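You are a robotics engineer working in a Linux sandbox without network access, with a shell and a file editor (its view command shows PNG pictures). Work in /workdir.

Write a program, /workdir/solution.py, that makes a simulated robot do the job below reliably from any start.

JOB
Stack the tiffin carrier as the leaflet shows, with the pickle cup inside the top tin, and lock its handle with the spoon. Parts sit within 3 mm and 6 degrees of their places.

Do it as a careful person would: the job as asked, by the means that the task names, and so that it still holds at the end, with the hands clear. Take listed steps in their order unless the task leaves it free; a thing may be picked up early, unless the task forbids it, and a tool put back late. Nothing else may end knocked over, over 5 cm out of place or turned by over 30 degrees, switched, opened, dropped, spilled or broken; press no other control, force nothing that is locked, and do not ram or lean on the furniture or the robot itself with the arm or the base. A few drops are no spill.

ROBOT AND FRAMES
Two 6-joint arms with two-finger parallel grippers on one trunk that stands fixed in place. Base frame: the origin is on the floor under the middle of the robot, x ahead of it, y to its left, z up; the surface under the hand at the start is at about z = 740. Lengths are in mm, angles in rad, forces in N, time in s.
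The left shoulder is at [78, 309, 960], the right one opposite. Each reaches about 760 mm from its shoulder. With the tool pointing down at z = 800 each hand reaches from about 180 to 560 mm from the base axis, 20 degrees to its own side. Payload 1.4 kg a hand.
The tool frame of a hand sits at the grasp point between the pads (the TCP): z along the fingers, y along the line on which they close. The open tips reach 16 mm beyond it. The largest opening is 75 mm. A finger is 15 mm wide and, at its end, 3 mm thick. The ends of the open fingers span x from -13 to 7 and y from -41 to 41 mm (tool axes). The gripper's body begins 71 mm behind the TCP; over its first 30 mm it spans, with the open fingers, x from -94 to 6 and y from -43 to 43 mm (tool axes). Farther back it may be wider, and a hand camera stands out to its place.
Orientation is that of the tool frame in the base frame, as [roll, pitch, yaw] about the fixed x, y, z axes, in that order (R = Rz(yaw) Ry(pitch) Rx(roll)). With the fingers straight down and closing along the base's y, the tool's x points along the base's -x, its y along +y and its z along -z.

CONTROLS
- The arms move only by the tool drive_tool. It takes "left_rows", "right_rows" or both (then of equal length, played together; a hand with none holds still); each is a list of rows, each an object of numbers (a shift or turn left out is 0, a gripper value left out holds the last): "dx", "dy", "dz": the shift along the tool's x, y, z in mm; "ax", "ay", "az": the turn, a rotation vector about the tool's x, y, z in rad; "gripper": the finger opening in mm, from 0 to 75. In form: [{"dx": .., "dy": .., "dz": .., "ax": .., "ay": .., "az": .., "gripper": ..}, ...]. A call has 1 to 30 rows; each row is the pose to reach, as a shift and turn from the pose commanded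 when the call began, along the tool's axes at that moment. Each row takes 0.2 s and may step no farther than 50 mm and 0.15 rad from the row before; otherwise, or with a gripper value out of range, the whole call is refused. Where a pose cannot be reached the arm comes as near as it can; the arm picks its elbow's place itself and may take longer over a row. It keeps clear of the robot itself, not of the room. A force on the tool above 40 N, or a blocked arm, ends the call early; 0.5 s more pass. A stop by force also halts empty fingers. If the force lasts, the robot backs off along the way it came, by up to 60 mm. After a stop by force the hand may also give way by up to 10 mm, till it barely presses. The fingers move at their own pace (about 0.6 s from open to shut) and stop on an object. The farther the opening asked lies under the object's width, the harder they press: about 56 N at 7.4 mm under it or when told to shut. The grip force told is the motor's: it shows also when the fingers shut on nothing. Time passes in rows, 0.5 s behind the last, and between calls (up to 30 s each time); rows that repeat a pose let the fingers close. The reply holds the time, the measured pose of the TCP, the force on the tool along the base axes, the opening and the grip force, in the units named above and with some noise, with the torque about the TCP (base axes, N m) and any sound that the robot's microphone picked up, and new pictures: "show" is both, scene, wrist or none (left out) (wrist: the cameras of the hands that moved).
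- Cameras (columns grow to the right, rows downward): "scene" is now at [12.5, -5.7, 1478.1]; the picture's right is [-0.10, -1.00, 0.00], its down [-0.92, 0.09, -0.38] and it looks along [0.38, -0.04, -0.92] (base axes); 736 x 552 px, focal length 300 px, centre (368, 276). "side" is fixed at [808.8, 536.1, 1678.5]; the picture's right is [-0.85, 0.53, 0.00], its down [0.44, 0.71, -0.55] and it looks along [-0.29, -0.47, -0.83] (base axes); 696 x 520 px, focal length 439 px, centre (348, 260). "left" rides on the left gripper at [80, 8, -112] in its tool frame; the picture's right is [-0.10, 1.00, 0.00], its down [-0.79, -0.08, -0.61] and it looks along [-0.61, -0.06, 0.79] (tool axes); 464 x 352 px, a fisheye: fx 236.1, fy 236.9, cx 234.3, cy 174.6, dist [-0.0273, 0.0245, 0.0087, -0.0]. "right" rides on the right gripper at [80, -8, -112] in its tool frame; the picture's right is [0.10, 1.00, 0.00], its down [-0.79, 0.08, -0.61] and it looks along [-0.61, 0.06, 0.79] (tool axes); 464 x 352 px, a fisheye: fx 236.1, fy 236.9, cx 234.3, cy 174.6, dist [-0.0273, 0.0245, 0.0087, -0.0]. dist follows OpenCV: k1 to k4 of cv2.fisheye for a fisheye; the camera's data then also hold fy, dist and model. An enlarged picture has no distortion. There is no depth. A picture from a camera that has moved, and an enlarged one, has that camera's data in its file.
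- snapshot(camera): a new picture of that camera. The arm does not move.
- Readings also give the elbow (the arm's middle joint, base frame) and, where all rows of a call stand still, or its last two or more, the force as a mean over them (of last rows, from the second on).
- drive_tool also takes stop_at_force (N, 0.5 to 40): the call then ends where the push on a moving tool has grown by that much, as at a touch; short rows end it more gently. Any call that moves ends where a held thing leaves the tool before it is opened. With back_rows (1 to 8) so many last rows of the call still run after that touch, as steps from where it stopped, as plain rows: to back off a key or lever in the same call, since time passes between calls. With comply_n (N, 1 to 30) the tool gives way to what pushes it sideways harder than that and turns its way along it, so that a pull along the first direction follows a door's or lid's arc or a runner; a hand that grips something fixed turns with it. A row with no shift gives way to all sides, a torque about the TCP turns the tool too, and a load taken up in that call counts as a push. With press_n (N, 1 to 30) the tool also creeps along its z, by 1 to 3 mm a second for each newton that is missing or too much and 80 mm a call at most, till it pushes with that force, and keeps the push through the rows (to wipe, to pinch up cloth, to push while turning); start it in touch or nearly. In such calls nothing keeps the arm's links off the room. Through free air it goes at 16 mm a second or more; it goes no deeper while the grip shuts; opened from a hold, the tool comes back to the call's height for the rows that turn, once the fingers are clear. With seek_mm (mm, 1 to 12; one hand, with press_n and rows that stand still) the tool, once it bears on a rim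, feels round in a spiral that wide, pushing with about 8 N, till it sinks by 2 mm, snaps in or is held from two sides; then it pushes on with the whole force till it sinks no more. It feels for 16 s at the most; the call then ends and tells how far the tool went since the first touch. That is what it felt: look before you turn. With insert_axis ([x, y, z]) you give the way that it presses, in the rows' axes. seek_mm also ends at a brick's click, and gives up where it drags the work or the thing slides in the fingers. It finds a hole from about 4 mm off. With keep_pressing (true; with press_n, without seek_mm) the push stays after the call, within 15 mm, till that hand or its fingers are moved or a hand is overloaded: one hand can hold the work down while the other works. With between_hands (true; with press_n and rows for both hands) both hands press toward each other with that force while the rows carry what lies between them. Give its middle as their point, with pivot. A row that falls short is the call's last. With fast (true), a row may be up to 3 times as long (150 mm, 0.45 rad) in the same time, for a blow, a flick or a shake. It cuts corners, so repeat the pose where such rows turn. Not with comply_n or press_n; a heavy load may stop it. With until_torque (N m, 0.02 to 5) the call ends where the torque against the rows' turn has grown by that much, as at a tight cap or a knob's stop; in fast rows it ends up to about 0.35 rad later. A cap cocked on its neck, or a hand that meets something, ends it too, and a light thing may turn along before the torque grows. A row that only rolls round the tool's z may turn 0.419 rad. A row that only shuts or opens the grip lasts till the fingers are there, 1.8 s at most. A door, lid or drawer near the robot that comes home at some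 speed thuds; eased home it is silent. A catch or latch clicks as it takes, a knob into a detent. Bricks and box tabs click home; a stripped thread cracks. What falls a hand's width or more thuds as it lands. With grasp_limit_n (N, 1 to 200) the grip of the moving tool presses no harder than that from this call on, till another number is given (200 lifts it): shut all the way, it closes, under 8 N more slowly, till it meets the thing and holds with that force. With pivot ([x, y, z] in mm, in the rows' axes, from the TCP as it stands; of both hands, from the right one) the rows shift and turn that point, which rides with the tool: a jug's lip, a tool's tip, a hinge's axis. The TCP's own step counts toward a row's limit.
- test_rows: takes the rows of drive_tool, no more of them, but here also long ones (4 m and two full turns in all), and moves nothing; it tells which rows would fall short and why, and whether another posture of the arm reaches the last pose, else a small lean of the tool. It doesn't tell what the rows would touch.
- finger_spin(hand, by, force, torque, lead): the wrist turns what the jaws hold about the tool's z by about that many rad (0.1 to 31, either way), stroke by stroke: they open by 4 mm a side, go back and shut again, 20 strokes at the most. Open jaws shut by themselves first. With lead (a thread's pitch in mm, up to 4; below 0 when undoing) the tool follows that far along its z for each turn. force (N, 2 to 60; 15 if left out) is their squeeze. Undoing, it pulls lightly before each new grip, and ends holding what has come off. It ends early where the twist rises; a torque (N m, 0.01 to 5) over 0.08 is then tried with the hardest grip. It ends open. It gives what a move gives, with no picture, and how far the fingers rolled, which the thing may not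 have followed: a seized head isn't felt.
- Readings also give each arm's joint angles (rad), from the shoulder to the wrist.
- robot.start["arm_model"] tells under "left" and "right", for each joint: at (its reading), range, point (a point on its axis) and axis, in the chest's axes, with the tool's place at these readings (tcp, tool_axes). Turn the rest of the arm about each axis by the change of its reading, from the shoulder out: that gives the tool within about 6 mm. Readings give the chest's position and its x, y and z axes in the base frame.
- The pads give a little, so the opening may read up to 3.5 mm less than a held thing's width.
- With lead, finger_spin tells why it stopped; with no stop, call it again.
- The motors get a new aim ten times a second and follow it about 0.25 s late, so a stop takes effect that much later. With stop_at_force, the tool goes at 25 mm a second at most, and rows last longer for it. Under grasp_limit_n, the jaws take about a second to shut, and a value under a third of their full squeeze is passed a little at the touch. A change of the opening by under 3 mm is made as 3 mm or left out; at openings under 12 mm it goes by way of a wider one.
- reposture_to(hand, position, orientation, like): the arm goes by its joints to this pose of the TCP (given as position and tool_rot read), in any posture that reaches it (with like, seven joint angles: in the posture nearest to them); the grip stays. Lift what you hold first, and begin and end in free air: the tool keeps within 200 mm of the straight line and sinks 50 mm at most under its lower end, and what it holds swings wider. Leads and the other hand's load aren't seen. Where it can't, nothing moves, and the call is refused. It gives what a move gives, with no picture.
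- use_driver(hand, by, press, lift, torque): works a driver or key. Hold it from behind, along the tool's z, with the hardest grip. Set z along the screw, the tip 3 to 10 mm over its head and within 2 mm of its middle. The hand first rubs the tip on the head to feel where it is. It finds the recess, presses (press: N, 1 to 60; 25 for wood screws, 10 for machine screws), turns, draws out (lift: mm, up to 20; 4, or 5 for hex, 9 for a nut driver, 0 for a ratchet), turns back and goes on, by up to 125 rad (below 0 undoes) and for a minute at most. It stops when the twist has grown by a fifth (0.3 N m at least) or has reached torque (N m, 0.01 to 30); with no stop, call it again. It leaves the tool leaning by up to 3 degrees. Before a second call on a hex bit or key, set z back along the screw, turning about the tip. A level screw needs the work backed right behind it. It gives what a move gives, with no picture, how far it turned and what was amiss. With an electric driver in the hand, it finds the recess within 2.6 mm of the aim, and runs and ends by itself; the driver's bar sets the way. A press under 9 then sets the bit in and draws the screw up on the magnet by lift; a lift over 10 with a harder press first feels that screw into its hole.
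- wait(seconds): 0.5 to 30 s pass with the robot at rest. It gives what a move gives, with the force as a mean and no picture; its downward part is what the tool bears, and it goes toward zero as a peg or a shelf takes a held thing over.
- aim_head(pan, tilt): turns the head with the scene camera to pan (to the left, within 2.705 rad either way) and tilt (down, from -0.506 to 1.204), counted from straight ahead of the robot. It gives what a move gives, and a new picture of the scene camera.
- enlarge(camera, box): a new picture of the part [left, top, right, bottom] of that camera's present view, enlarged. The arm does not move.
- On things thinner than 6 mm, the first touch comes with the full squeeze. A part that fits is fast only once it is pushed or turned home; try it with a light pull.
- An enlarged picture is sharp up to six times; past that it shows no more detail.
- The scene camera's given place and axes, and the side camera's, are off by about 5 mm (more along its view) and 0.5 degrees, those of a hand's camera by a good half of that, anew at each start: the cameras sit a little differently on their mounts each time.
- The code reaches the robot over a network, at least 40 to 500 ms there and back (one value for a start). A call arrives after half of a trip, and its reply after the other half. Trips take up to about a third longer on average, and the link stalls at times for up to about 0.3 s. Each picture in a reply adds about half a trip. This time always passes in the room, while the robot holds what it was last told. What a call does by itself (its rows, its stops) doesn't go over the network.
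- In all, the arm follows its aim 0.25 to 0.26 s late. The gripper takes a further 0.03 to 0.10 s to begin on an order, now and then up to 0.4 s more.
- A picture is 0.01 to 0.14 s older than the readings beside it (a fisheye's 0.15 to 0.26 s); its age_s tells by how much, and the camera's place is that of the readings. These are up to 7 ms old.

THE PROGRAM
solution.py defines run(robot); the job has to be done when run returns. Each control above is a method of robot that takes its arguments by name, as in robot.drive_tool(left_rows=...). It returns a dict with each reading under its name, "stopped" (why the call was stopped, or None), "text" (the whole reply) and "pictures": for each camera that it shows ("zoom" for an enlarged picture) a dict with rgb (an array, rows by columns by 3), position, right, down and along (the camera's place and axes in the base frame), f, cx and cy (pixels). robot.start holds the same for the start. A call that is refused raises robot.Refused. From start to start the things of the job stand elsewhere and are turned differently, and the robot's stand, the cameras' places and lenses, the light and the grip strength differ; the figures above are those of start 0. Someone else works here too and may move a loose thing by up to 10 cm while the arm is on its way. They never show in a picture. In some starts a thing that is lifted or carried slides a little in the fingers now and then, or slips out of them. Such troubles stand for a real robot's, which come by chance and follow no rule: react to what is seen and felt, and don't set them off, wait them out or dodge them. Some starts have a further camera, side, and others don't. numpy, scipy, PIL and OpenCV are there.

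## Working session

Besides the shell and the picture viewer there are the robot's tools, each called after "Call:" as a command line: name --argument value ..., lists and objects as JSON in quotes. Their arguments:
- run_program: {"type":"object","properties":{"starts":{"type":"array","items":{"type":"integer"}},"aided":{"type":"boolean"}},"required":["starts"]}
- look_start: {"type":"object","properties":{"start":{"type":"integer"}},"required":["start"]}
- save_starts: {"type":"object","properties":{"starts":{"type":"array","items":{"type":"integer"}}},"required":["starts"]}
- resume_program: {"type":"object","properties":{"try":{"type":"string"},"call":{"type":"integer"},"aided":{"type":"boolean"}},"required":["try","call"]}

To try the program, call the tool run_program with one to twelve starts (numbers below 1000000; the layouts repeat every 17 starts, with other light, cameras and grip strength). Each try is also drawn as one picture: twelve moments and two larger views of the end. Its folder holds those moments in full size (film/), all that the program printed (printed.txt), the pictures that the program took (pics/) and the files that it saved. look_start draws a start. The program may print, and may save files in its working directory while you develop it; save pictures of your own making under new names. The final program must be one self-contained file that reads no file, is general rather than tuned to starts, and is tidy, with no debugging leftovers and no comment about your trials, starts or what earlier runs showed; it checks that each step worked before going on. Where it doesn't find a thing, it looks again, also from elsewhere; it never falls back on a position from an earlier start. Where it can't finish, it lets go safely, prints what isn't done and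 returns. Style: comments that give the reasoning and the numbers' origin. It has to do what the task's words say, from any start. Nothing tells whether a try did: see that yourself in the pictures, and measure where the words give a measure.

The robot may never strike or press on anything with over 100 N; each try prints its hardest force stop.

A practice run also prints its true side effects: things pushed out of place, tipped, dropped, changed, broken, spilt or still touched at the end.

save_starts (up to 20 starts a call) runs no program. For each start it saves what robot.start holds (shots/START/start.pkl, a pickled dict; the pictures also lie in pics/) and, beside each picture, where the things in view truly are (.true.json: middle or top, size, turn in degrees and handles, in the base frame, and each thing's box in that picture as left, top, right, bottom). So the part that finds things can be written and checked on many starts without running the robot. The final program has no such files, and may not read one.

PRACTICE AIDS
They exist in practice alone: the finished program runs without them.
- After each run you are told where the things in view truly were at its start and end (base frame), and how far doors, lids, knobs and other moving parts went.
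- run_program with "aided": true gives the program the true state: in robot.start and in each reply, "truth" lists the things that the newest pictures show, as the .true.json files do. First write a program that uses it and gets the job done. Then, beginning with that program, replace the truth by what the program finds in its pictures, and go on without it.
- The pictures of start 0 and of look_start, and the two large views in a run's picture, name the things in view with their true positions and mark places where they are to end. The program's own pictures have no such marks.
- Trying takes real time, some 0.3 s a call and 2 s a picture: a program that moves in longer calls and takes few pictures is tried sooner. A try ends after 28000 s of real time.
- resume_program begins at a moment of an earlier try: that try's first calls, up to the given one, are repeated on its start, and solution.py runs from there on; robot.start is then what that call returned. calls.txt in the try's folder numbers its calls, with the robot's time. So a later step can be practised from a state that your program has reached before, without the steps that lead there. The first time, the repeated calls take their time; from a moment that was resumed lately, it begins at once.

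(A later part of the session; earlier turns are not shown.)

```bash
cd /workdir && cat src/10_geom.py src/20_vision.py
```

```text
import itertools

import cv2
import numpy as np
from scipy.ndimage import map_coordinates
from scipy.spatial.transform import Rotation

# ---------------------------------------------------------------- geometry
# Poses are 4 x 4 matrices in the base frame; lengths in mm, angles in rad.

DEG = np.pi / 180
X, Y, Z = np.eye(3)
FINGERS_DOWN = np.diag([-1.0, 1.0, -1.0])


def rot(vector):
    return Rotation.from_rotvec(vector).as_matrix()


def rotvec(matrix):
    return Rotation.from_matrix(matrix).as_rotvec()


def pose(position, rotation=np.eye(3)):
    result = np.eye(4)
    result[:3, :3], result[:3, 3] = rotation, position
    return result


def level(position, yaw=0.0):
    return pose(position, rot(Z * yaw))


def shifted(place, shift):
    result = place.copy()
    result[..., :3, 3] += shift
    return result


def apply(place, points):
    """Points (n, 3) in the axes of one or many poses, told in the base frame."""
    return points @ np.swapaxes(place[..., :3, :3], -1, -2) + place[..., None, :3, 3]


def yaw_of(place):
    return np.arctan2(place[1, 0], place[0, 0])


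def tilt_of(place):
    return np.arccos(np.clip(place[2, 2], -1, 1))


def wrap(angle, period=2 * np.pi):
    return (angle + period / 2) % period - period / 2


def norm(vectors):
    return np.linalg.norm(vectors, axis=-1)


def unit(vectors):
    return vectors / np.maximum(norm(vectors), 1e-9)[..., None]


def turn_onto(a, b):
    """The smallest rotation that takes the direction a to the direction b."""
    axis = np.cross(a, b)
    return rot(unit(axis) * np.arctan2(norm(axis), a @ b))


def tool_axes(yaw, lean, roll=0.0):
    """Fingers down, leant about the closing line so that they point toward yaw."""
    return rot(Z * yaw) @ rot(X * roll) @ rot(-Y * lean) @ FINGERS_DOWN


def offset(a, b):
    """The shift and the turn, along the base axes, that lead from the pose a to the pose b."""
    return b[:3, 3] - a[:3, 3], rotvec(b[:3, :3] @ a[:3, :3].T)


def apart(a, b, loose=np.zeros(3)):
    """How far two poses differ, in mm, counting only half along the loose direction.

    A degree counts as 1 mm, as it does at a tin's rim.
    """
    shift, turn = offset(a, b)
    return max(norm(shift - 0.5 * loose * (shift @ loose)), norm(turn) / DEG)


def between(a, b, share):
    shift, turn = offset(a, b)
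    return pose(a[:3, 3] + share * shift, rot(share * turn) @ a[:3, :3])


inv = np.linalg.inv

# -------------------------------------------------------------- kinematics
# Link lengths and ranges are those of robot.start["arm_model"]. The joints here are
# swing, shoulder, elbow bend, wrist pitch, wrist side and roll, alike for both arms.

ARM_FOOT = {"left": np.array([60.0, 300.0, 960.0]), "right": np.array([60.0, -300.0, 960.0])}
SHOULDER_OUT, UPPER_ARM, FOREARM, WRIST_DROP = 20.0, 264.0, 252.24, 74.0
WRIST_IN_TOOL = np.array([-44.0, 0.0, -166.3])
FOREARM_KINK = 0.2402
JOINT_LOW = np.array([-2.58, -1.536, 0.2, -1.536, -1.536, -2.059])  # bend 0 is singular
JOINT_HIGH = np.array([2.58, 2.059, 2.81, 1.536, 1.536, 2.059])


def joints_for(hand, tools):
    """Joint angles for one or many tool poses; too far away shows as bend 0."""
    axes = tools[..., :3, :3]
    wrist = tools[..., :3, 3] + axes @ WRIST_IN_TOOL - ARM_FOOT[hand]
    swing = np.arctan2(wrist[..., 1], wrist[..., 0])
    c, s = np.cos(swing)[..., None], np.sin(swing)[..., None]
    upright = axes @ FINGERS_DOWN
    outward = c * upright[..., 0, :] + s * upright[..., 1, :]
    sideways = c * upright[..., 1, :] - s * upright[..., 0, :]
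    pitch = np.arctan2(outward[..., 2], upright[..., 2, 2])
    side = -np.arcsin(np.clip(sideways[..., 2], -1, 1))
    roll = np.arctan2(sideways[..., 0], sideways[..., 1])
    out = norm(wrist[..., :2]) + WRIST_DROP * np.sin(pitch) - SHOULDER_OUT
    up = wrist[..., 2] + WRIST_DROP * np.cos(pitch)
    cosine = (out**2 + up**2 - UPPER_ARM**2 - FOREARM**2) / (2 * UPPER_ARM * FOREARM)
    bend = np.arccos(np.clip(cosine, -1, 1))
    shoulder = np.arctan2(out, up) - np.arctan2(
        FOREARM * np.sin(bend), UPPER_ARM + FOREARM * np.cos(bend))
    wrist_pitch = pitch - shoulder - bend - FOREARM_KINK + np.pi
    return np.stack([swing, shoulder, bend, wrist_pitch, side, roll], axis=-1)


def tools_at(hand, joints):
    """Tool poses for rows of joint angles."""
    swing, shoulder, bend, wrist_pitch, side, roll = np.atleast_2d(joints).T
    pitch = wrist_pitch + shoulder + bend + FOREARM_KINK - np.pi
    out = (SHOULDER_OUT + UPPER_ARM * np.sin(shoulder) + FOREARM * np.sin(shoulder + bend)
           - WRIST_DROP * np.sin(pitch))
    up = (UPPER_ARM * np.cos(shoulder) + FOREARM * np.cos(shoulder + bend)
          - WRIST_DROP * np.cos(pitch))
    wrist = ARM_FOOT[hand] + np.column_stack([out * np.cos(swing), out * np.sin(swing), up])
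    axes = (rot(np.outer(swing, Z)) @ rot(np.outer(pitch, Y)) @ rot(np.outer(side, X))
            @ rot(np.outer(roll, Z)) @ FINGERS_DOWN)
    tools = np.tile(np.eye(4), (len(swing), 1, 1))
    tools[:, :3, :3], tools[:, :3, 3] = axes, wrist - axes @ WRIST_IN_TOOL
    return tools


def joint_room(hand, tools):
    """How far (rad) the tightest joint is from its end at these poses."""
    joints = joints_for(hand, tools)
    return np.minimum(joints - JOINT_LOW, JOINT_HIGH - joints).min(axis=-1)


# ------------------------------------------------------------------- parts
# Sizes measured on enlarged pictures. A part's origin is the middle of its foot, with x
# along the posts, lugs or slots; the spoon's is the middle of its axis, x toward the bowl.

TABLE = 740.0
POST_X, POST_TOP = 58.3, 177.0
HEIGHT = {"frame": 8.0, "tin": 48.0, "lid": 20.0, "cup": 23.0, "handle": 46.0, "spoon": 7.0}
RADIUS = {"frame": 60.0, "tin": 55.0, "lid": 55.0, "cup": 23.0}
ROUND = ("lid", "cup")
SHANK_RADIUS, NECK = 2.5, 51.5  # the neck lies free between the rest and the bowl

# Colour layers in which an edge is looked for; ANY takes a step either way in any of them.
PALE, TEAL, BRIGHT, BLACK, ANY = range(5)

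# An edge model is an array with a row for each sample: its point, half the stretch of edge
# that it stands for, the direction in which its layer falls, and the layer.


def edge_rows(points, along, falling, layer):
    points = np.atleast_2d(points)
    columns = [np.broadcast_to(v, points.shape) for v in (points, along, falling)]
    return np.column_stack(columns + [np.full(len(points), layer)])


def ring(radius, z, layer, falling=1, count=60):
    angles = (np.arange(count) + 0.5) * 2 * np.pi / count
    out = np.column_stack([np.cos(angles), np.sin(angles), np.zeros(count)])
    along = np.cross(Z, out) * min(1.5, np.pi * radius / count)
    return edge_rows(out * radius + Z * z, along, out * falling, layer)


def line(a, b, falling, layer, count):
    a, b = np.asarray(a, float), np.asarray(b, float)
    shares = (np.arange(count) + 0.5) / count
    return edge_rows(a + np.outer(shares, b - a), (b - a) * 0.35 / count, falling, layer)


def toward(edges, eye):
    """For samples on an upright wall round the z axis: how squarely it faces the eye."""
    return np.sum(unit(edges[:, :2]) * unit(eye - edges[:, :3])[:, :2], axis=1)


def box_outline(middle, half, eye, layer, spacing, rounding=0.0, axes=(0, 1, 2)):
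    """The edges of a box that form its outline as seen from the eye."""
    rows = [np.zeros((0, 10))]
    core = np.asarray(half, float) - rounding
    for axis, s, t in itertools.product(axes, (-1, 1), (-1, 1)):
        along, one, other = np.roll(np.eye(3), -axis, axis=0) * [[1], [s], [t]]
        centre = middle + (one + other) * core
        if ((eye - centre) @ one > 0) != ((eye - centre) @ other > 0):
            out = unit(np.cross(along, eye - centre))
            out *= np.sign(out @ (one + other))
            centre = centre + rounding * out
            count = int(2 * core[axis] / spacing)
            if count:
                rows.append(line(centre - along * core, centre + along * core, out, layer, count))
    return np.vstack(rows)


def sight_meets_box(points, eye, middle, half):
    sight = points - eye
    sight[np.abs(sight) < 1e-9] = 1e-9
    a, b = (np.subtract(middle, half) - eye) / sight, (np.add(middle, half) - eye) / sight
    return np.minimum(a, b).max(axis=1) < np.maximum(a, b).min(axis=1)


def frame_edges(eye):
    rows = [ring(60, 8, PALE)]
    for x in (-POST_X, POST_X):
        # The posts mirror the table, so their sides are faint; their flat tips shine.
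        rows.append(box_outline(np.array([x, 0, 90]), (1.5, 7, 73), eye, ANY, 14, axes=(2,)))
        for s in (-1, 1):
            edge = x + 0.7 * s
            rows.append(line((edge, -3, POST_TOP), (edge, 3, POST_TOP), s * X, PALE, 3))
            rows.append(line((x - 0.5, 3 * s, POST_TOP), (x + 0.5, 3 * s, POST_TOP),
                             s * Y, PALE, 3))
    return np.vstack(rows)


def tin_edges(eye):
    lugs = []
    for s, t in itertools.product((-1, 1), repeat=2):
        lugs.append(line((56 * s, 8.2 * t, 42), (64 * s, 8.2 * t, 42), -t * Y, PALE, 3))
        lugs.append(line((56 * s, 11.2 * t, 42), (64 * s, 11.2 * t, 42), t * Y, PALE, 3))
        lugs.append(line((64 * s, 8.2 * t, 42), (64 * s, 11.2 * t, 42), s * X, PALE, 1))
    lugs = np.vstack(lugs)
    sight = eye - lugs[:, :3]
    at_rim = lugs[:, :2] + sight[:, :2] * 6 / np.maximum(sight[:, 2:], 1)
    return np.vstack([ring(55, 48, PALE, count=80), lugs[norm(at_rim) > 56]])


def lid_edges(eye):
    """The flange's top: against what lies behind it on the far side, else against shade."""
    far, near = ring(55.1, 20, TEAL), ring(55.2, 20, BRIGHT)
    inner, knob = ring(49.4, 20, BRIGHT, falling=-1, count=40), ring(10, 14.3, BRIGHT, count=16)
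    return np.vstack([far[toward(far, eye) < 0.08], near[toward(near, eye) >= 0.08],
                      inner[toward(inner, eye) < -0.1], knob[toward(knob, eye) > 0.1]])


def handle_edges(eye):
    boxes = [((0, 0, 2.5), (55, 13.8, 2.5), 0), ((0, 0, 2.5), (8.9, 31.9, 2.5), 0),
             ((0, 0, 41.5), (8.8, 31.8, 4.5), 3.4)]
    for s in (-1, 1):
        boxes += [((65.85 * s, 0, 2.5), (4.85, 13.8, 2.5), 0),
                  ((0, 28.2 * s, 21), (8.8, 3.5, 17), 1.5)]
        boxes += [((58 * s, 10.95 * t, 2.5), (3, 2.85, 2.5), 0) for t in (-1, 1)]
    edges = np.vstack([box_outline(np.array(middle), half, eye, BLACK, 4.2, rounding)
                       for middle, half, rounding in boxes])
    beside = edges[:, :3] + 1.6 * edges[:, 6:9]
    covered = [sight_meets_box(beside, eye, middle, half) for middle, half, _ in boxes]
    return edges[~np.any(covered, axis=0)]


def finger_edges(_):
    """The outline of the wide-open fingertips in their own hand's camera, in tool axes."""
    rows = []
    for s in (-1, 1):
        rows += [line((5, 38.2 * s, 16), (5, 40.4 * s, 16), Z, BLACK, 4),
                 line((5, 40.7 * s, 15), (5, 45.3 * s, -10), s * Y, BLACK, 8),
                 line((4, 37.75 * s, 16), (-7, 37.9 * s, 16), Z, BLACK, 3),
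                 line((-10, 37.9 * s, 14), (-33.6, 37.9 * s, -20), -X, BLACK, 12)]
    return np.vstack(rows)


def spoon_edges(eye):
    # The shank is a mirror: it is pale only where it throws the sight above the horizon.
    rise = np.arctan2(eye[2], eye[1])
    across = np.array([0, -np.sin(rise), np.cos(rise)])
    rows = [line((-100, -0.4, 0.3), (-100, 0.4, 0.3), -X, PALE, 2)]
    for angle, s in ((rise / 2, -1), (rise / 2 + np.pi / 2, 1)):
        offset = SHANK_RADIUS * np.array([0, np.cos(angle), np.sin(angle)])
        rows.append(line(offset - 93 * X, offset + 56 * X, s * across, PALE, 22))
    bowl = ring(1, 0, PALE, count=36)
    bowl[:, :6] *= [21, 14, 0, 14, 9, 0]
    bowl[:, 0] += 79
    return np.vstack(rows + [bowl[bowl[:, 0] > 59.5]])


EDGES = {"frame": frame_edges, "tin": tin_edges, "lid": lid_edges,
         "cup": lambda _: ring(RADIUS["cup"], HEIGHT["cup"], PALE, count=48),
         "handle": handle_edges, "spoon": spoon_edges, "fingers": finger_edges}

# ------------------------------------------------------------------ vision


def camera_place(picture):
    axes = np.column_stack([picture["right"], picture["down"], picture["along"]])
    return pose(picture["position"], Rotation.from_matrix(axes).as_matrix())


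def is_table(rgb):
    """The table is a dull red: green is about 0.67 of red, and blue nearly as strong."""
    r, g, b = np.moveaxis(rgb, -1, 0)
    return (g < 0.8 * r) & (g < 1.33 * b)


class View:
    """A picture without distortion, its camera's pose, and its colour layers."""

    def __init__(self, picture, place):
        self.place, self.f = place, picture["f"]
        self.centre = np.array([picture["cx"], picture["cy"]]) - 0.5
        rgb = picture["rgb"].astype(np.float32)
        self.size = np.array(rgb.shape[1::-1])
        # Exposure differs between cameras, so the table's red is brought to 100.
        table = rgb[::4, ::4][is_table(rgb[::4, ::4])]
        if len(table) > 200:
            rgb *= 100 / np.clip(np.median(table[:, 0]), 60, 170)
        self.rgb = rgb
        r, g = rgb[..., 0], rgb[..., 1]
        self.layers = np.dstack([1.3 * (g - 0.67 * r), 0.7 * (g - r), g,
                                 -0.5 * (np.maximum(r, g) + np.abs(r - g))])

    @property
    def eye(self):
        return self.place[:3, 3]

    def project(self, points):
        local = (points - self.eye) @ self.place[:3, :3]
        return self.centre + self.f * local[..., :2] / np.maximum(local[..., 2:], 1.0)

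    def on_plane(self, pixels, z):
        flat = (np.asarray(pixels) - self.centre) / self.f
        rays = np.concatenate([flat, np.ones_like(flat[..., :1])], -1) @ self.place[:3, :3].T
        return self.eye + rays * (z - self.eye[2]) / np.minimum(rays[..., 2:], -1e-3)

    def scale_at(self, point):
        """Pixels per millimetre."""
        return self.f / max((point - self.eye) @ self.place[:3, 2], 30.0)

    def covered(self, pixels, bodies):
        """Which pixels lie outside the picture or within the outline of a convex body."""
        hidden = np.any((pixels < 2) | (pixels > self.size - 3), axis=1)
        for body in bodies:
            hidden |= inside_hull(pixels, self.project(body))
        return hidden


def inside_hull(points, corners):
    hull = cv2.convexHull(corners.astype(np.float32))[:, 0]
    sides, offsets = np.roll(hull, -1, axis=0) - hull, points[:, None] - hull
    return np.all(sides[:, 0] * offsets[..., 1] >= sides[:, 1] * offsets[..., 0], axis=1)


def sample(image, pixels):
    flat = pixels.reshape(pixels.shape[0], -1, 2).astype(np.float32)
    values = cv2.remap(image, flat, None, cv2.INTER_LINEAR, borderMode=cv2.BORDER_REPLICATE)
    return values.reshape(pixels.shape[:-1] + image.shape[2:])


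class Drawn:
    """The edges of a part at a pose as a view would show them, less what bodies hide."""

    def __init__(self, kind, place, view, bodies=()):
        edges = EDGES[kind]((view.eye - place[:3, 3]) @ place[:3, :3])
        self.total = len(edges)
        edges = edges[~view.covered(view.project(apply(place, edges[:, :3])), bodies)]
        self.points, self.layer = apply(place, edges[:, :3]), edges[:, 9].astype(int)
        self.pixels = view.project(self.points)
        self.along = view.project(self.points + edges[:, 3:6] @ place[:3, :3].T) - self.pixels
        falling = view.project(self.points + 0.1 * edges[:, 6:9] @ place[:3, :3].T) - self.pixels
        normal = unit(self.along[:, ::-1] * [1, -1])
        self.normal = normal * np.sign(np.sum(normal * falling, axis=1))[:, None]


def find_steps(view, drawn, reach):
    """Offset (px) and height of the likeliest step across each sample; height 0 if none."""
    pitch, blur = 0.5, 0.9
    kernel = np.arange(-5, 6) * pitch
    kernel = -kernel * np.exp(-0.5 * (kernel / blur) ** 2)
    kernel /= kernel[kernel > 0].sum()
    count = int(reach / pitch) + 7
    offsets = np.arange(-count, count + 1) * pitch
    pixels = (drawn.pixels[:, None, None] + offsets[:, None] * drawn.normal[:, None, None]
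              + np.linspace(-1, 1, 7)[:, None, None] * drawn.along[:, None, None])
    profile = sample(view.layers, pixels).mean(axis=1)
    fall = np.lib.stride_tricks.sliding_window_view(profile, len(kernel), axis=1) @ kernel
    fall = np.dstack([fall, 1.5 * norm(fall)])
    rows = np.arange(len(fall))
    fall, offsets = fall[rows, :, drawn.layer], offsets[6:-6]
    before, here, after = fall[:, :-2], fall[:, 1:-1], fall[:, 2:]
    peaks = np.where((here >= before) & (here > after) & (here > 6), here, 0)
    best = np.argmax(np.sqrt(peaks) * np.exp(-0.5 * (offsets / reach) ** 2), axis=1)
    a, b, c = before[rows, best], here[rows, best], after[rows, best]
    fraction = np.clip(0.5 * (c - a) / np.maximum(2 * b - a - c, 1e-6), -0.5, 0.5)
    return offsets[best] + pitch * fraction, peaks[rows, best]


class Fit:
    """A fitted pose; of the samples in view, `share` lie on a step, and `seen` of them all."""

    def __init__(self, place, hits=0.0, shown=1, total=1):
        self.place, self.share, self.seen = place, hits / max(shown, 1), hits / total

    @property
    def good(self):
        return self.share > 0.55 and self.seen > 0.25


FREE = (50, 50, 50, 0.3, 0.3, 0.3)  # spreads of a guess: x, y, z, and turns about them
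UNLEVELLED = (50, 50, 20, 0.6 * DEG, 0.6 * DEG, 0.3)
STANDING = (50, 50, 0.2, 0.01 * DEG, 0.01 * DEG, 0.3)
STILL = (2, 2, 0.01, 0.001 * DEG, 0.001 * DEG, 2 * DEG)


def refine(kind, place, sights, spread=FREE, reaches=(3.5, 2.5, 1.6, 1.0, 0.8), prior=None):
    """Pulls a model's edges onto the steps in (view, hiding bodies) pairs: robust least squares."""
    prior = place if prior is None else prior
    stiffness = np.diag(1 / np.square(spread))
    if kind in ROUND:
        stiffness[3:, 3:] += 1e6 * np.outer(prior[:3, 2], prior[:3, 2])  # no spin shows
    for reach in reaches:
        matches, shown, total = [], 0, 0
        for view, bodies in sights:
            drawn = Drawn(kind, place, view, bodies)
            if len(drawn.pixels) < 8:
                return Fit(place)
            scale = view.scale_at(drawn.points.mean(axis=0))
            across, height = find_steps(view, drawn, max(reach * scale, 1.5))
            matches.append((view, apply(inv(place), drawn.points), drawn.normal / scale,
                            drawn.pixels + across[:, None] * drawn.normal,
                            np.minimum(height / 18, 1)))
            shown, total = shown + len(across), total + drawn.total
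        for _ in range(4):
            astray = np.concatenate(offset(prior, place))
            matrix, pull, hits = stiffness.copy(), -stiffness @ astray, 0.0
            for view, local, normal, found, strength in matches:
                points = apply(place, local)
                pixels = view.project(points)
                miss = np.sum((found - pixels) * normal, axis=1)
                slope = np.column_stack([np.sum((view.project(points + 0.01 * axis) - pixels)
                                                * normal, axis=1) for axis in (X, Y, Z)]) / 0.01
                slope = np.hstack([slope, np.cross(points - place[:3, 3], slope)])
                # Neighbouring samples err together, so each counts as good to 0.4 mm only.
                weight = strength / (1 + (2.5 * miss / reach) ** 2) ** 2 / 0.4**2
                matrix += slope.T @ (weight[:, None] * slope)
                pull += slope.T @ (weight * miss)
                hits += np.sum((strength > 0) * np.exp(-(miss / 0.6) ** 4))
            step = np.linalg.solve(matrix, pull)
            place = pose(place[:3, 3] + step[:3], rot(step[3:]) @ place[:3, :3])
    return Fit(place, hits, shown, total)


class Slopes:
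    """A shrunken picture's gradients, for scoring many poses of a model quickly."""

    def __init__(self, view, cell):
        self.cell = max(cell, 1.0)
        blurred = cv2.GaussianBlur(view.layers, (0, 0), 0.7 * self.cell)
        columns, rows = (np.arange(0, n, self.cell) for n in view.size)
        down, right = np.gradient(sample(blurred, np.dstack(np.meshgrid(columns, rows))),
                                  axis=(0, 1))
        slopes = np.stack([right, down], axis=-1)
        self.slopes = np.pad(slopes[:, :, [PALE, TEAL, BRIGHT, BLACK, BRIGHT]],
                             ((1, 1), (1, 1), (0, 0), (0, 0)))

    def best_shift(self, drawn, span):
        """The best score of the drawn edges within span px either way, and its shift."""
        steps = np.arange(-int(span / self.cell), int(span / self.cell) + 1)
        cells = np.rint(drawn.pixels / self.cell).astype(int) + 1
        columns = np.clip(cells[:, :1] + steps, 0, self.slopes.shape[1] - 1)[:, None]
        rows = np.clip(cells[:, 1:] + steps, 0, self.slopes.shape[0] - 1)[:, :, None]
        layer = drawn.layer[:, None, None]
        fall = -np.einsum("nijk,nk->nij", self.slopes[rows, columns, layer], drawn.normal)
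        score = np.clip(np.where(layer == ANY, np.abs(fall), fall) / 9, -0.3, 1).sum(axis=0)
        row, column = np.unravel_index(np.argmax(score), score.shape)
        return score[row, column] / drawn.total, steps[[column, row]] * self.cell


def spun(place, angle):
    return place @ level((0, 0, 0), angle)


def locate(kind, guess, view, span, spread=FREE, turn=8 * DEG, riders=(), bodies=()):
    """Finds a part within span mm and turn rad of a guess.

    riders are bodies that hide it and go with it (in its axes); bodies stay where they are.
    """
    def hiding(place):
        return [apply(place, body) for body in riders] + list(bodies)

    middle = apply(guess, Z[None] * HEIGHT.get(kind, 0))[0]
    scale, sight = view.scale_at(middle), middle - view.eye
    coarse = Slopes(view, 1.5 * scale)
    has_ring = kind not in ("handle", "spoon")
    turns = [0] if has_ring else np.linspace(-turn, turn, 2 * int(turn / (2.5 * DEG)) + 1)
    # A wrong distance changes the apparent size enough to matter only from close by.
    depths = (-0.5 * span, -0.25 * span, 0, 0.25 * span, 0.5 * span) if norm(sight) < 400 else (0,)
    tries = []
    for angle, depth in itertools.product(turns, depths):
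        place = shifted(spun(guess, angle), unit(sight) * depth)
        drawn = Drawn(kind, place, view, hiding(place))
        if len(drawn.pixels) >= 8:
            score, shift = coarse.best_shift(drawn, span * scale)
            shift = view.place[:3, :2] @ shift / view.scale_at(middle + unit(sight) * depth)
            if spread[2] < 10:
                shift -= sight * shift[2] / sight[2]
            tries.append((score, shifted(place, shift)))
    best = Fit(guess)
    for _, place in sorted(tries, key=lambda t: -t[0])[:3]:
        fit = refine(kind, place, [(view, hiding(place))], spread)
        if kind in ("tin", "frame"):
            # The ring is placed; the lugs or posts now tell the turn.
            fine, slack = Slopes(view, 0.7 * scale), 3 * scale * (kind == "frame")
            places = [spun(fit.place, a) for a in np.arange(-turn, turn, DEG)]
            scores = [fine.best_shift(Drawn(kind, p, view, hiding(fit.place)), slack)[0]
                      for p in places]
            fit = refine(kind, places[np.argmax(scores)], [(view, hiding(fit.place))], spread,
                         (2.0, 1.4, 1.0, 0.8))
        if fit.seen > best.seen:
            best = fit
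        if best.share > 0.85:
            break
    return best


class Plan:
    """A view laid flat on the table, CELL mm to the pixel, with x down the rows."""

    CELL = 3.0
    XS, YS = np.arange(90, 1020, CELL), np.arange(-850, 1000, CELL)
    # Each kind's colour, the height of its plainest face, and its half length and width.
    SHAPES = {"frame": ("steel", 8, 60, 60), "tin": ("steel", 48, 55, 55),
              "lid": ("teal", 14, 55, 55), "cup": ("steel", 23, 22, 22),
              "handle": ("black", 3, 71, 13), "spoon": ("steel", 20, 100, 14)}

    def __init__(self, view):
        self.view = view
        r, g, b = np.moveaxis(view.rgb, -1, 0)
        grey = np.clip((g / (r + 1) - 0.74) / 0.14, 0, 1) * (g < 1.3 * r) * (g < 1.3 * b)
        colours = {"table": is_table(cv2.GaussianBlur(view.rgb, (0, 0), 1)),
                   "teal": np.clip((g - 1.2 * r) / 15, 0, 1),
                   "steel": grey * np.clip((g - 52) / 20, 0, 1),
                   "black": grey * np.clip((76 - g) / 15, 0, 1)}
        self.colours = {name: image.astype(np.float32) for name, image in colours.items()}

    def flat(self, colour, height=0.0):
        points = np.stack(np.meshgrid(self.XS, self.YS, [TABLE + height], indexing="ij"), -1)
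        pixels = self.view.project(points[:, :, 0]).astype(np.float32)
        return cv2.remap(self.colours[colour], pixels, None, cv2.INTER_LINEAR)

    def stencil(self, kind, yaw):
        """Weights that give a shape's mean colour less that of a band round it."""
        _, _, length, width = self.SHAPES[kind]
        steps = np.arange(-(length + 12) // self.CELL, 1) * self.CELL
        x, y = np.meshgrid(*[np.r_[steps, -steps[-2::-1]]] * 2, indexing="ij")
        x, y = x * np.cos(yaw) + y * np.sin(yaw), y * np.cos(yaw) - x * np.sin(yaw)
        if length == width:
            pieces = [np.hypot(x, y) - length]
        elif kind == "spoon":
            pieces = [np.hypot((x - 79) / 1.5, y) - width,
                      np.maximum(np.abs(x + 22) - 76, np.abs(y) - 2.2)]
        else:
            pieces = [np.maximum(np.abs(x) - length, np.abs(y) - width)]
        weights = 0.0
        for outside in pieces:
            inside, band = outside < 0, (outside > 3) & (outside < 10)
            weights += inside / inside.sum() - band / band.sum()
        return (weights / len(pieces)).astype(np.float32)

    def candidates(self, kind, count, lift=0.0):
        """Rough poses of up to count patches shaped and coloured like this kind, best first."""
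        colour, height, length, width = self.SHAPES[kind]
        image = self.flat(colour, height + lift)
        yaws = ([0.0] if length == width else
                np.arange(0, 360, 2.5) * DEG if kind == "spoon" else np.arange(0, 180, 5) * DEG)
        score, best_yaw = np.full(image.shape, -1.0), np.zeros(image.shape)
        for yaw in yaws:
            match = cv2.filter2D(image, -1, self.stencil(kind, yaw))
            best_yaw[match > score] = yaw
            score = np.maximum(score, match)
        # Parts have table round them; patches on the leaflet, the walls and the arms don't.
        side = 2 * int((length + 45) / self.CELL) + 1
        score *= np.minimum(cv2.blur(self.flat("table", height + lift), (side, side)) / 0.3, 1)
        found = []
        while len(found) < count and score.max() > 0.33:
            i, j = np.unravel_index(np.argmax(score), score.shape)
            z = TABLE + lift + (height if kind == "spoon" else 0)
            found.append(level((self.XS[i], self.YS[j], z), best_yaw[i, j]))
            score[np.hypot(self.XS[:, None] - self.XS[i], self.YS - self.YS[j]) < length + 20] = -1
        return found

    def patches(self, mask, least_area):
        """Bounds (x from, x to, y from, y to) of the connected patches of a flat mask."""
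        _, _, stats, _ = cv2.connectedComponentsWithStats(mask.astype(np.uint8))
        return [(self.XS[i], self.XS[i + rows - 1], self.YS[j], self.YS[j + columns - 1])
                for j, i, columns, rows, area in stats[1:] if area * self.CELL**2 > least_area]

    def table_bounds(self):
        table = cv2.morphologyEx(self.flat("table"), cv2.MORPH_OPEN, np.ones((5, 5))) > 0.5
        bounds = np.array(self.patches(table, 1500)).reshape(-1, 4)
        if not len(bounds):
            return None
        return bounds[:, 0].min(), bounds[:, 1].max(), bounds[:, 2].min(), bounds[:, 3].max()

    def tall_things(self, table):
        """Bounds of things on the table that are larger than any part, such as the leaflet."""
        side = 2 * int(64 / self.CELL) + 1
        solid = cv2.medianBlur((self.flat("table") < 0.5).astype(np.uint8), 5)
        solid = cv2.morphologyEx(solid, cv2.MORPH_OPEN, np.ones((side, side)))
        solid[(self.XS < 480) | (self.XS > table[1] - 25)] = 0  # nearer are the parked arms
        solid[:, (self.YS < table[2] + 25) | (self.YS > table[3] - 25)] = 0
        return self.patches(solid, 8000)

    def free_radius(self):
        """For each cell, how far it is to anything that isn't bare table."""
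        table = cv2.medianBlur((self.flat("table") > 0.5).astype(np.uint8), 3)
        return cv2.distanceTransform(table, cv2.DIST_L2, 5) * self.CELL
```

```bash
cd /workdir && cat src/30_plan.py src/40_arm.py
```

```text
# ---------------------------------------------------------------- planning
# The gripper's shape, in tool axes, is from the task's figures and from side views: a
# finger is a triangle with a 12 mm tip at z = 16, upright on its +x side and slanting on
# the other, and it thickens from 3 mm at the tip to 26 mm at its root.


def finger_section(z):
    """A finger's least x and its thickness at this z."""
    return (np.interp(z, (-64, -50, -31, 16), (-94, -90, -50, -7)),
            np.interp(z, (-55, -12, 16), (26, 8, 3)))


def corners(middle, half):
    return np.add(middle, np.multiply(half, list(itertools.product((-1, 1), repeat=3))))


def drum(radius, low, high, middle=(0, 0, 0)):
    return np.vstack([ring(radius, z, 0, count=20)[:, :3] for z in (low, high)]) + middle


def gripper_balls(opening):
    """Spheres (x, y, z, radius) that fill the gripper and its camera."""
    balls = []
    for z in (13, 6, -2, -11, -21, -32, -44, -56):
        back, thickness = finger_section(z)
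        radius = max(thickness / 2, 3)
        for x in np.linspace(back + radius, 5 - radius, int((5 - back) / (1.2 * radius + 5)) + 1):
            balls += [(x, s * (opening + thickness) / 2, z, radius) for s in (-1, 1)]
    balls += [(x, y, -79, 14) for x in np.linspace(-83, -5, 6) for y in (-30, -10, 10, 30)]
    balls += [(-44, 0, z, 32) for z in (-110, -135, -166)]
    balls += [(x, 0, -124, 11) for x in range(-5, 75, 14)] + [(89, 0, -124, 25)]
    return np.array(balls, float)


def gripper_bodies(opening, fingers_only=False):
    """Convex bodies, 2 mm oversize, that cover the gripper in a picture."""
    bodies = []
    for s, levels in itertools.product((-1, 1), ((18, -12), (-12, -31), (-31, -50, -66))):
        bodies.append(np.array([(x, s * y, z) for z in levels
                                for x in (finger_section(z)[0] - 2, 7)
                                for y in (opening / 2 - 1, opening / 2 + 2 + finger_section(z)[1])]))
    bodies.append(corners((-44, 0, -79), (52, 46, 15)))
    if not fingers_only:
        bodies += [drum(33, -200, -90, (-44, 0, 0)), corners((30, 0, -124), (50, 13, 8)),
                   corners((89, 0, -124), (20, 24, 20))]
    return bodies


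def part_body(kind):
    """Points whose hull holds the part."""
    if kind == "handle":
        return np.vstack([corners((0, 0, 2.5), (71, 14, 2.5)), corners((0, 0, 23), (9, 32, 23))])
    if kind == "spoon":
        return np.vstack([corners((0, 0, 0), (100, 2.5, 2.5)), corners((79, 0, -2), (15, 14, 3))])
    body = drum(RADIUS[kind], 0, HEIGHT[kind])
    if kind == "tin":
        return np.vstack([body, corners((0, 0, 36), (64, 11, 7))])
    if kind == "frame":
        return np.vstack([body, corners((0, 0, POST_TOP), (60, 7, 0))])
    return body


def part_balls(kind):
    if kind == "spoon":
        return np.array([(x, 0, 0, 12 if x > 60 else 4) for x in np.linspace(-96, 88, 12)])
    if kind == "handle":
        return np.array([(x, y, 5, 6) for x in np.linspace(-66, 66, 9) for y in (-9, 9)]
                        + [(0, y, z, 10) for y in (-24, 24) for z in (10, 36)])
    points = [drum(RADIUS[kind] - 6, 7, max(HEIGHT[kind] - 7, 7)), [(0, 0, 7)]]
    if kind == "tin":
        points.append(corners((0, 0, 36), (58, 5, 0))[::2])
    if kind == "frame":
        points.append([(x, 0, z) for x in (-POST_X, POST_X) for z in range(30, 180, 20)])
    return np.pad(np.vstack(points), ((0, 0), (0, 1)), constant_values=7.0)


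def moved_balls(place, balls):
    return np.column_stack([apply(place, balls[:, :3]), balls[:, 3]])


class Solid:
    """An obstacle: a box, or with a bore an upright tube (bore 0: a cylinder)."""

    def __init__(self, place, middle, half, bore=None):
        self.place, self.half, self.bore = place @ pose(middle), np.array(half, float), bore

    def distance(self, points):
        local = np.abs((points - self.place[:3, 3]) @ self.place[:3, :3])
        if self.bore is None:
            beyond = local - self.half
        else:
            radius = np.hypot(local[..., 0], local[..., 1])
            wall = np.maximum(radius - self.half[0], self.bore - radius)
            beyond = np.stack([wall, local[..., 2] - self.half[2]], axis=-1)
        return norm(np.maximum(beyond, 0)) + np.minimum(beyond.max(axis=-1), 0)


def block(x0, x1, y0, y1, z0, z1):
    low, high = np.array([x0, y0, z0]), np.array([x1, y1, z1])
    return Solid(np.eye(4), (low + high) / 2, (high - low) / 2)


def part_solids(kind, place):
    if kind == "handle":
        return [Solid(place, (0, 0, 2.5), (71, 14, 2.5)), Solid(place, (0, 0, 23), (9, 32, 23))]
    if kind == "spoon":
        return [Solid(place, (0, 0, -8), (100, 20, 14))]  # with the rest under it
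    radius, half = RADIUS[kind], HEIGHT[kind] / 2
    solids = [Solid(place, Z * half, (radius, radius, half), 53 if kind == "tin" else 0)]
    for s in (-1, 1):
        if kind == "tin":
            solids.append(Solid(place, (59 * s, 0, 36), (5, 11, 7)))
        if kind == "frame":
            solids.append(Solid(place, (POST_X * s, 0, POST_TOP / 2), (1.5, 7, POST_TOP / 2)))
    return solids


# The robot's mounting plate, head column and arm feet, from the head camera's pictures.
ROBOT = [block(-80, 154, -440, 440, 785, 854), Solid(np.eye(4), (0, 0, 1200), (50, 50, 400), 0)]
ROBOT += [Solid(np.eye(4), foot, (50, 50, 120), 0) for foot in ARM_FOOT.values()]


def clearance(tools, balls, solids):
    """Least gap, up to 60 mm, between the balls and the obstacles at each tool pose."""
    points, radii = apply(tools, balls[:, :3]), balls[:, 3]
    # Fingertips and held parts may come right down to the table; larger balls may not.
    gaps = (points[..., 2] - radii - TABLE + np.where(radii < 13, 25, 0)).min(axis=1)
    middles = points.mean(axis=1)
    extent = (norm(balls[:, :3] - balls[:, :3].mean(axis=0)) + radii).max()
    for solid in solids:
        near = solid.distance(middles) < extent + 60
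        if near.any():
            gaps[near] = np.minimum(gaps[near], (solid.distance(points[near]) - radii).min(axis=1))
    return np.minimum(gaps, 60)


class Grasp:
    """A way to hold a part. Grasps of one family differ only by the part's symmetry."""

    def __init__(self, kind, family, point, depth, yaw, lean, cost, roll=0.0, span=None):
        """The fingers' lowest corner lies depth under the point, their overlap centred on it."""
        self.family, self.cost = (family, lean), cost
        self.width, self.opening = span or SPANS[kind]
        axes = tool_axes(yaw, lean, roll)
        down, ahead = rot(Y * lean) @ Z, rot(Y * lean) @ X
        outline = np.array([(5, 0, -64), (5, 0, 16), (-7, 0, 16), (-50, 0, -31)], float)
        rise = (outline[1] - outline) @ down
        middle = (np.interp(depth, rise[1::-1], outline[1::-1] @ ahead)
                  + np.interp(depth, rise[1:], outline[1:] @ ahead)) / 2
        self.pad = middle * ahead + (outline[1] @ down - depth) * down
        self.tool = pose(point - axes @ self.pad, axes)  # in the part's axes
        # The way in has two stops: just over the part, and before that one drawn back along
        # the fingers, from where the hand's camera sees the part beyond the fingertips.
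        top = POST_TOP if kind == "frame" else HEIGHT[kind]
        back = -Z / np.cos(lean)
        over = (back if kind == "frame" else -down) * (top - point[2] + depth + 8)
        self.way_in = np.array([pose(over + 32 * back), pose(over), np.eye(4)])


# The opening that the fingers read on each part, and the opening with which they come to it.
SPANS = {"tin": (3.2, 22), "frame": (2.7, 24), "lid": (18.4, 36), "cup": (44.5, 58),
         "handle": (17.5, 38), "spoon": (4.5, 16)}


def grasps_of(kind):
    """Ways to hold a part, each with a cost; a strong lean is for reach only."""
    def leans(*degrees, best=15):
        return [(d * DEG, ((d - best) / 22) ** 2) for d in degrees]

    grasps, half_turns = [], (0, np.pi)
    if kind == "tin":  # by the wall, clear of the lugs
        for angle, flip, way, (lean, cost) in itertools.product(
                np.arange(50, 131, 10) * DEG, half_turns, (-1, 1), leans(0, 10, 20, 30, 40, 50)):
            grasps.append(Grasp(kind, (angle, way), rot(Z * (angle + flip)) @ (54, 0, 41), 15,
                                angle + flip + way * np.pi / 2, lean, cost))
    elif kind == "frame":  # by a post, under its window
        for flip, way, (lean, cost) in itertools.product(
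                half_turns, (-1, 1), leans(0, 10, 20, 30, 40)):
            grasps.append(Grasp(kind, way, rot(Z * flip) @ (POST_X, 0, 150), 16,
                                flip + way * np.pi / 2, lean, cost))
    elif kind in ROUND:  # the lid by its knob, the cup across
        z, depth, best = (10.5, 5.5, 0) if kind == "lid" else (19, 8, 15)
        for yaw, (lean, cost) in itertools.product(
                np.arange(0, 360, 10) * DEG, leans(0, 10, 20, 30, 38, best=best)):
            grasps.append(Grasp(kind, None, Z * z, depth, yaw, lean, cost))
    elif kind == "handle":  # by the top of the arch, across it or from end to end
        for flip, (lean, cost) in itertools.product(half_turns, leans(0, 10, 20, 30, 40, best=5)):
            grasps += [Grasp(kind, "across", Z * 41, 9, flip + np.pi / 2, lean, cost),
                       Grasp(kind, "along", Z * 39, 8, flip, lean, cost + 3, span=(63, 75))]
    else:  # the spoon, by the neck or mid-shank; rolled where the robot's plate is in the way
        for (x, yaw), roll, (lean, cost) in itertools.product(
                ((NECK, np.pi), (10, np.pi), (10, 0)), np.arange(-37.5, 38, 7.5),
                leans(0, 15, 30, 38, best=30)):
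            grasps.append(Grasp(kind, (x, yaw, roll), X * x, 5, yaw, lean,
                                cost + (roll / 25) ** 2, roll * DEG))
    return grasps


GRASPS = {kind: grasps_of(kind) for kind in HEIGHT}
LEAST_ROOM, LEAST_GAP = 0.14, 5.0  # rad to a joint's end, mm to an obstacle


def strain(hand, sweeps, balls, solids):
    """Cost of each of many short moves (moves, poses, 4, 4); infinite where one can't be made.

    The tool is up to 6 degrees from where it reads, so joints need room left to correct that.
    """
    room = joint_room(hand, sweeps).min(axis=1)
    cost = np.full(len(sweeps), np.inf)
    able = room > LEAST_ROOM
    if able.any():
        gap = clearance(sweeps[able].reshape(-1, 4, 4), balls, solids)
        gap = gap.reshape(able.sum(), -1).min(axis=1)
        bend = joints_for(hand, sweeps[able])[..., 2].min(axis=1)
        spare = (UPPER_ARM + FOREARM) * (1 - np.cos(bend / 2))  # reach left, in mm
        cost[able] = np.where((gap > LEAST_GAP) & (spare > 18),
                              3 * np.exp((LEAST_ROOM - room[able]) / 0.09)
                              + 4 * np.exp((LEAST_GAP - np.maximum(gap, 0)) / 6)
                              + 4 * np.exp((18 - spare) / 12), np.inf)
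    return cost


def best_by_family(hand, kind, place, solids, entry=None):
    """For each family, (cost, grasp) of its best grasp on a part at this place.

    entry is the shift from which the held part has to come straight to the place.
    """
    best = {}
    for opening in {grasp.opening for grasp in GRASPS[kind]}:
        grasps = [grasp for grasp in GRASPS[kind] if grasp.opening == opening]
        sweeps = place @ np.array([grasp.tool @ grasp.way_in for grasp in grasps])
        if entry is not None:
            sweeps = np.stack([shifted(sweeps[:, -1], share * entry)
                               for share in (0, 0.15, 0.3, 0.5, 0.75, 1)], axis=1)
        for grasp, cost in zip(grasps, strain(hand, sweeps, gripper_balls(opening), solids)):
            if cost < best.get(grasp.family, (np.inf,))[0]:
                best[grasp.family] = cost, grasp
    return best


def swung(hand, a, b, count):
    """Poses from a to b that swing round the arm's foot, which keeps them in its reach."""
    ends = []
    for tool in (a, b):
        wrist = apply(tool, WRIST_IN_TOOL[None])[0] - ARM_FOOT[hand]
        swing = np.arctan2(wrist[1], wrist[0])
        angles = Rotation.from_matrix(rot(-Z * swing) @ tool[:3, :3] @ FINGERS_DOWN).as_euler("ZXY")
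        ends.append([swing, norm(wrist[:2]), wrist[2], *angles])
    swing, out, up, yaw, roll, pitch = np.linspace(*ends, count).T
    axes = Rotation.from_euler("ZXY", np.c_[yaw + swing, roll, pitch]).as_matrix() @ FINGERS_DOWN
    tools = np.tile(np.eye(4), (count, 1, 1))
    tools[:, :3, :3] = axes
    tools[:, :3, 3] = (ARM_FOOT[hand] + np.c_[out * np.cos(swing), out * np.sin(swing), up]
                       - axes @ WRIST_IN_TOOL)
    return tools


def effort(tools):
    """Running length of a chain of poses, a radian counting as 300 mm."""
    turns = rotvec(tools[1:, :3, :3] @ np.swapaxes(tools[:-1, :3, :3], 1, 2))
    steps = np.maximum(norm(np.diff(tools[:, :3, 3], axis=0)), 300 * norm(turns))
    return np.r_[0, np.cumsum(steps)]


def paced(chain, stride):
    """Poses along a chain, stride mm apart at most, starting and ending gently."""
    along = effort(chain)
    count = int(np.ceil(along[-1] / stride))
    steps = np.ones(1) if count < 2 else np.r_[0.4, np.ones(count - 1), 0.55, 0.25]
    rows = []
    for length in np.cumsum(steps) / steps.sum() * along[-1]:
        index = np.interp(length, along, np.arange(len(chain)))
        low = min(int(index), len(chain) - 2)
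        rows.append(between(chain[low], chain[low + 1], index - low))
    return rows


def route(hand, start, goal, balls, solids):
    """A chain of poses from start to goal, raised and drawn in where it must be, or None."""
    def leg(a, b):
        return swung(hand, a, b, int(effort(swung(hand, a, b, 5))[-1] / 12) + 2)

    def detours(end):
        inward = unit((ARM_FOOT[hand] - end[:3, 3]) * [1, 1, 0])
        rises = {0} | {z - end[2, 3] for z in (860, 920, 975, 1010) if z > end[2, 3]}
        ways = [leg(end, shifted(end, Z * up + inward * back))
                for up in sorted(rises) for back in (0, 60, 130, 220, -60)]
        gap = min(clearance(end[None], balls, solids)[0], 20) - 4
        return [way for way in ways if joint_room(hand, way).min() > room
                and clearance(way, balls, solids).min() > gap]

    room = min(joint_room(hand, np.array([start, goal])).min() - 0.02, 0.05)
    pairs = sorted(itertools.product(detours(start), detours(goal)),
                   key=lambda p: sum(norm(a[:3, 3] - b[:3, 3]) for a, b in (
                       (start, p[0][-1]), (p[0][-1], p[1][-1]), (p[1][-1], goal))))
    best, best_gap = None, 8.0
    for leaving, arriving in pairs:
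        middle = leg(leaving[-1], arriving[-1])
        if joint_room(hand, middle).min() > room:
            gap = clearance(middle, balls, solids).min()
            if gap > best_gap:
                best, best_gap = np.concatenate([leaving, middle, arriving[::-1]]), gap + 1
            if gap > 26:  # covers the arm's sag and the cameras' error together
                break
    return best



# ------------------------------------------------------------------- robot


class Setback(Exception):
    """A step didn't go as planned; the job looks again and tries anew."""


class Load:
    """A part in a hand: its kind, its grasp, its pose in tool axes, and where it was taken."""

    def __init__(self, kind, grasp, origin):
        self.kind, self.grasp, self.origin = kind, grasp, origin
        self.in_hand = inv(grasp.tool)


class Arm:
    """One arm: turns poses into rows, and lands where it should in spite of joint friction.

    A pose has three forms: the aim that is commanded, the reading of the motors, and where
    the tool truly is by the last picture.
    """

    # Friction makes each joint trail its aim by about this dead band, and move in small
    # jumps. Aims that swing through the band and die away centre the joints, to about 0.5 mm
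    # at the tool. The elbow swings against the shoulder, so the tool itself barely stirs.
    DEAD_BAND = np.array([3.5, 9, 7, 4, 4, 4]) / 1000
    SWINGS = np.outer([2.6, -2.2, 1.85, -1.55, 1.3, -1.1, 0.9, -0.75, 0],
                      DEAD_BAND * [1, 1, -1, 1, 1, 1])

    def __init__(self, rig, hand):
        self.rig, self.hand, self.load = rig, hand, None
        self.aim = self.reading
        self.sag = np.zeros(6)  # aim less reading, by joint, with the friction centred
        self.shift, self.skew = np.zeros(3), np.zeros(3)  # true pose less reading
        self.mount = inv(self.reading) @ camera_place(rig.lenses[hand])

    @property
    def reading(self):
        reply = self.rig.reply
        return pose(reply[self.hand + "_position"],
                    Rotation.from_euler("xyz", reply[self.hand + "_tool_rot"]).as_matrix())

    @property
    def tool(self):
        return pose(self.reading[:3, 3] + self.shift, rot(self.skew) @ self.reading[:3, :3])

    @property
    def opening(self):
        return self.rig.reply[self.hand + "_opening"]

    def seen_at(self, tool):
        self.shift, self.skew = offset(self.reading, tool)

    def reading_for(self, tool, share=1.0):
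        return pose(tool[:3, 3] - share * self.shift, rot(-share * self.skew) @ tool[:3, :3])

    def bodies(self, fingers_only=False):
        return [apply(self.tool, body) for body in gripper_bodies(self.opening, fingers_only)]

    def play(self, aims, opening=None, **options):
        """Runs through aims, a row each; returns why it ended early, or None."""
        for first in range(0, len(aims), 30):
            batch = np.array(aims[first:first + 30])
            rows = [dict(zip(("dx", "dy", "dz", "ax", "ay", "az"),
                             np.r_[step[:3, 3], rotvec(step[:3, :3])].tolist()))
                    for step in inv(self.aim) @ batch]
            if opening is not None:
                rows[0]["gripper"] = float(opening)
            reply = self.rig.robot.drive_tool(**{self.hand + "_rows": rows}, **options)
            self.rig.reply, self.aim = reply, batch[-1]
            if reply["stopped"] or "out of reach" in reply["text"]:
                self.aim = self.reading
                return reply["stopped"] or "out of reach"
        return None

    def aims_at(self, joints):
        return tools_at(self.hand, np.clip(joints + self.sag, JOINT_LOW, JOINT_HIGH))

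    def follow(self, readings, stride, opening=None, **options):
        """Moves so that the readings follow a chain; returns why it ended early, or None."""
        joints = joints_for(self.hand, np.array([self.reading, *readings]))
        # Each joint is led by its dead band, or the tool would swerve as they set off in turn.
        rates = np.diff(joints, axis=0) * len(readings)
        aims = self.aims_at(joints[1:] + 0.9 * self.DEAD_BAND * np.clip(rates / 0.004, -1, 1))
        rows = paced(np.array([self.aim, *aims]), stride)
        return self.play(rows + rows[-1:], opening, **options)  # the last row lets it arrive

    def insist(self, stopped):
        if stopped:
            raise Setback(f"the {self.hand} arm was stopped: {stopped}")

    def glide(self, tool, stride=10, slack=np.inf, loose=Z):
        """A straight move of the true tool, then settling till it reads within slack."""
        goal = self.reading_for(tool)
        if apart(self.reading, goal) > 3 or slack == np.inf:
            self.insist(self.follow([between(self.reading, goal, share)
                                     for share in np.linspace(0.08, 1, 12)], stride))
        joints = joints_for(self.hand, goal)
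        for _ in range(3):
            if apart(self.reading, goal, loose) < slack:
                break
            self.insist(self.play(self.aims_at(joints + self.SWINGS)))
            self.sag += 0.5 * np.clip(joints - joints_for(self.hand, self.reading), -0.02, 0.02)

    def travel(self, tool, solids, opening=None):
        """A long move round the obstacles. The error seen at its start fades on the way."""
        balls = gripper_balls(max(self.opening, opening or 0))
        if self.load:
            balls = np.vstack([balls, moved_balls(self.load.in_hand, part_balls(self.load.kind))])
        chain = route(self.hand, self.tool, tool, balls, solids)
        if chain is None:
            raise Setback(f"no free way for the {self.hand} arm")
        along = effort(chain)
        shares = np.clip(1 - along / max(along[-1], 400), 0, 1)
        readings = [self.reading_for(*pair) for pair in zip(chain, shares)]
        self.shift, self.skew = self.shift * shares[-1], self.skew * shares[-1]
        self.sag *= 0.5  # much of it belongs to the posture that is left behind
        self.insist(self.follow(readings, 25 if self.load else 40, opening))

    def grip(self, opening, **options):
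        self.play([self.aim] * 3, opening, **options)

    def measure_mount(self):
        """Finds where the hand's camera sits, by the open fingertips; tells if it did."""
        view = self.rig.enlarged(self.hand, apply(self.tool, corners((0, 0, -10), (5, 55, 26))), 6)
        fit = locate("fingers", self.tool, view, 14, (10, 10, 10) + (0.2 * DEG,) * 3, turn=0)
        if fit.share > 0.6:
            self.mount = inv(fit.place) @ view.place
        return fit.share > 0.9


class Rig:
    """The robot: its arms, its last readings, and enlarged views from its cameras."""

    def __init__(self, robot):
        self.robot, self.reply = robot, robot.start
        self.lenses = {name: robot.snapshot(camera=name)["pictures"][name]
                       for name in ("scene", *ARM_FOOT)}
        self.arms = {hand: Arm(self, hand) for hand in ARM_FOOT}
        self.head = camera_place(self.lenses["scene"])

    def overview(self):
        return View(self.robot.snapshot(camera="scene")["pictures"]["scene"], self.head)

    def camera(self, name):
        return self.head if name == "scene" else self.arms[name].tool @ self.arms[name].mount

    def enlarged(self, name, points, margin):
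        """A view that holds the points with margin mm round them."""
        lens = self.lenses[name]
        local = apply(inv(self.camera(name)), points)
        local = (local[:, None] + margin * np.array([X, -X, Y, -Y])).reshape(-1, 3)
        if name == "scene":
            offsets = local[:, :2] / local[:, 2:]
        else:  # the fisheye's radius grows with the angle, to within a percent
            offsets = unit(local[:, :2]) * np.arctan2(norm(local[:, :2]), local[:, 2])[:, None]
        pixels = offsets * lens["f"] + [lens["cx"], lens["cy"]]
        size = np.array(lens["rgb"].shape[1::-1])
        # Undone, the fisheye's outermost columns would swamp the rest of the picture.
        border = np.array([0 if name == "scene" else 30, 0])
        low = np.clip(pixels.min(axis=0), border, size - border - 40)
        high = np.clip(pixels.max(axis=0), low + 40, size - border)
        reply = self.robot.enlarge(camera=name, box=np.r_[low, high].tolist())
        return View(reply["pictures"]["zoom"], self.camera(name))
```

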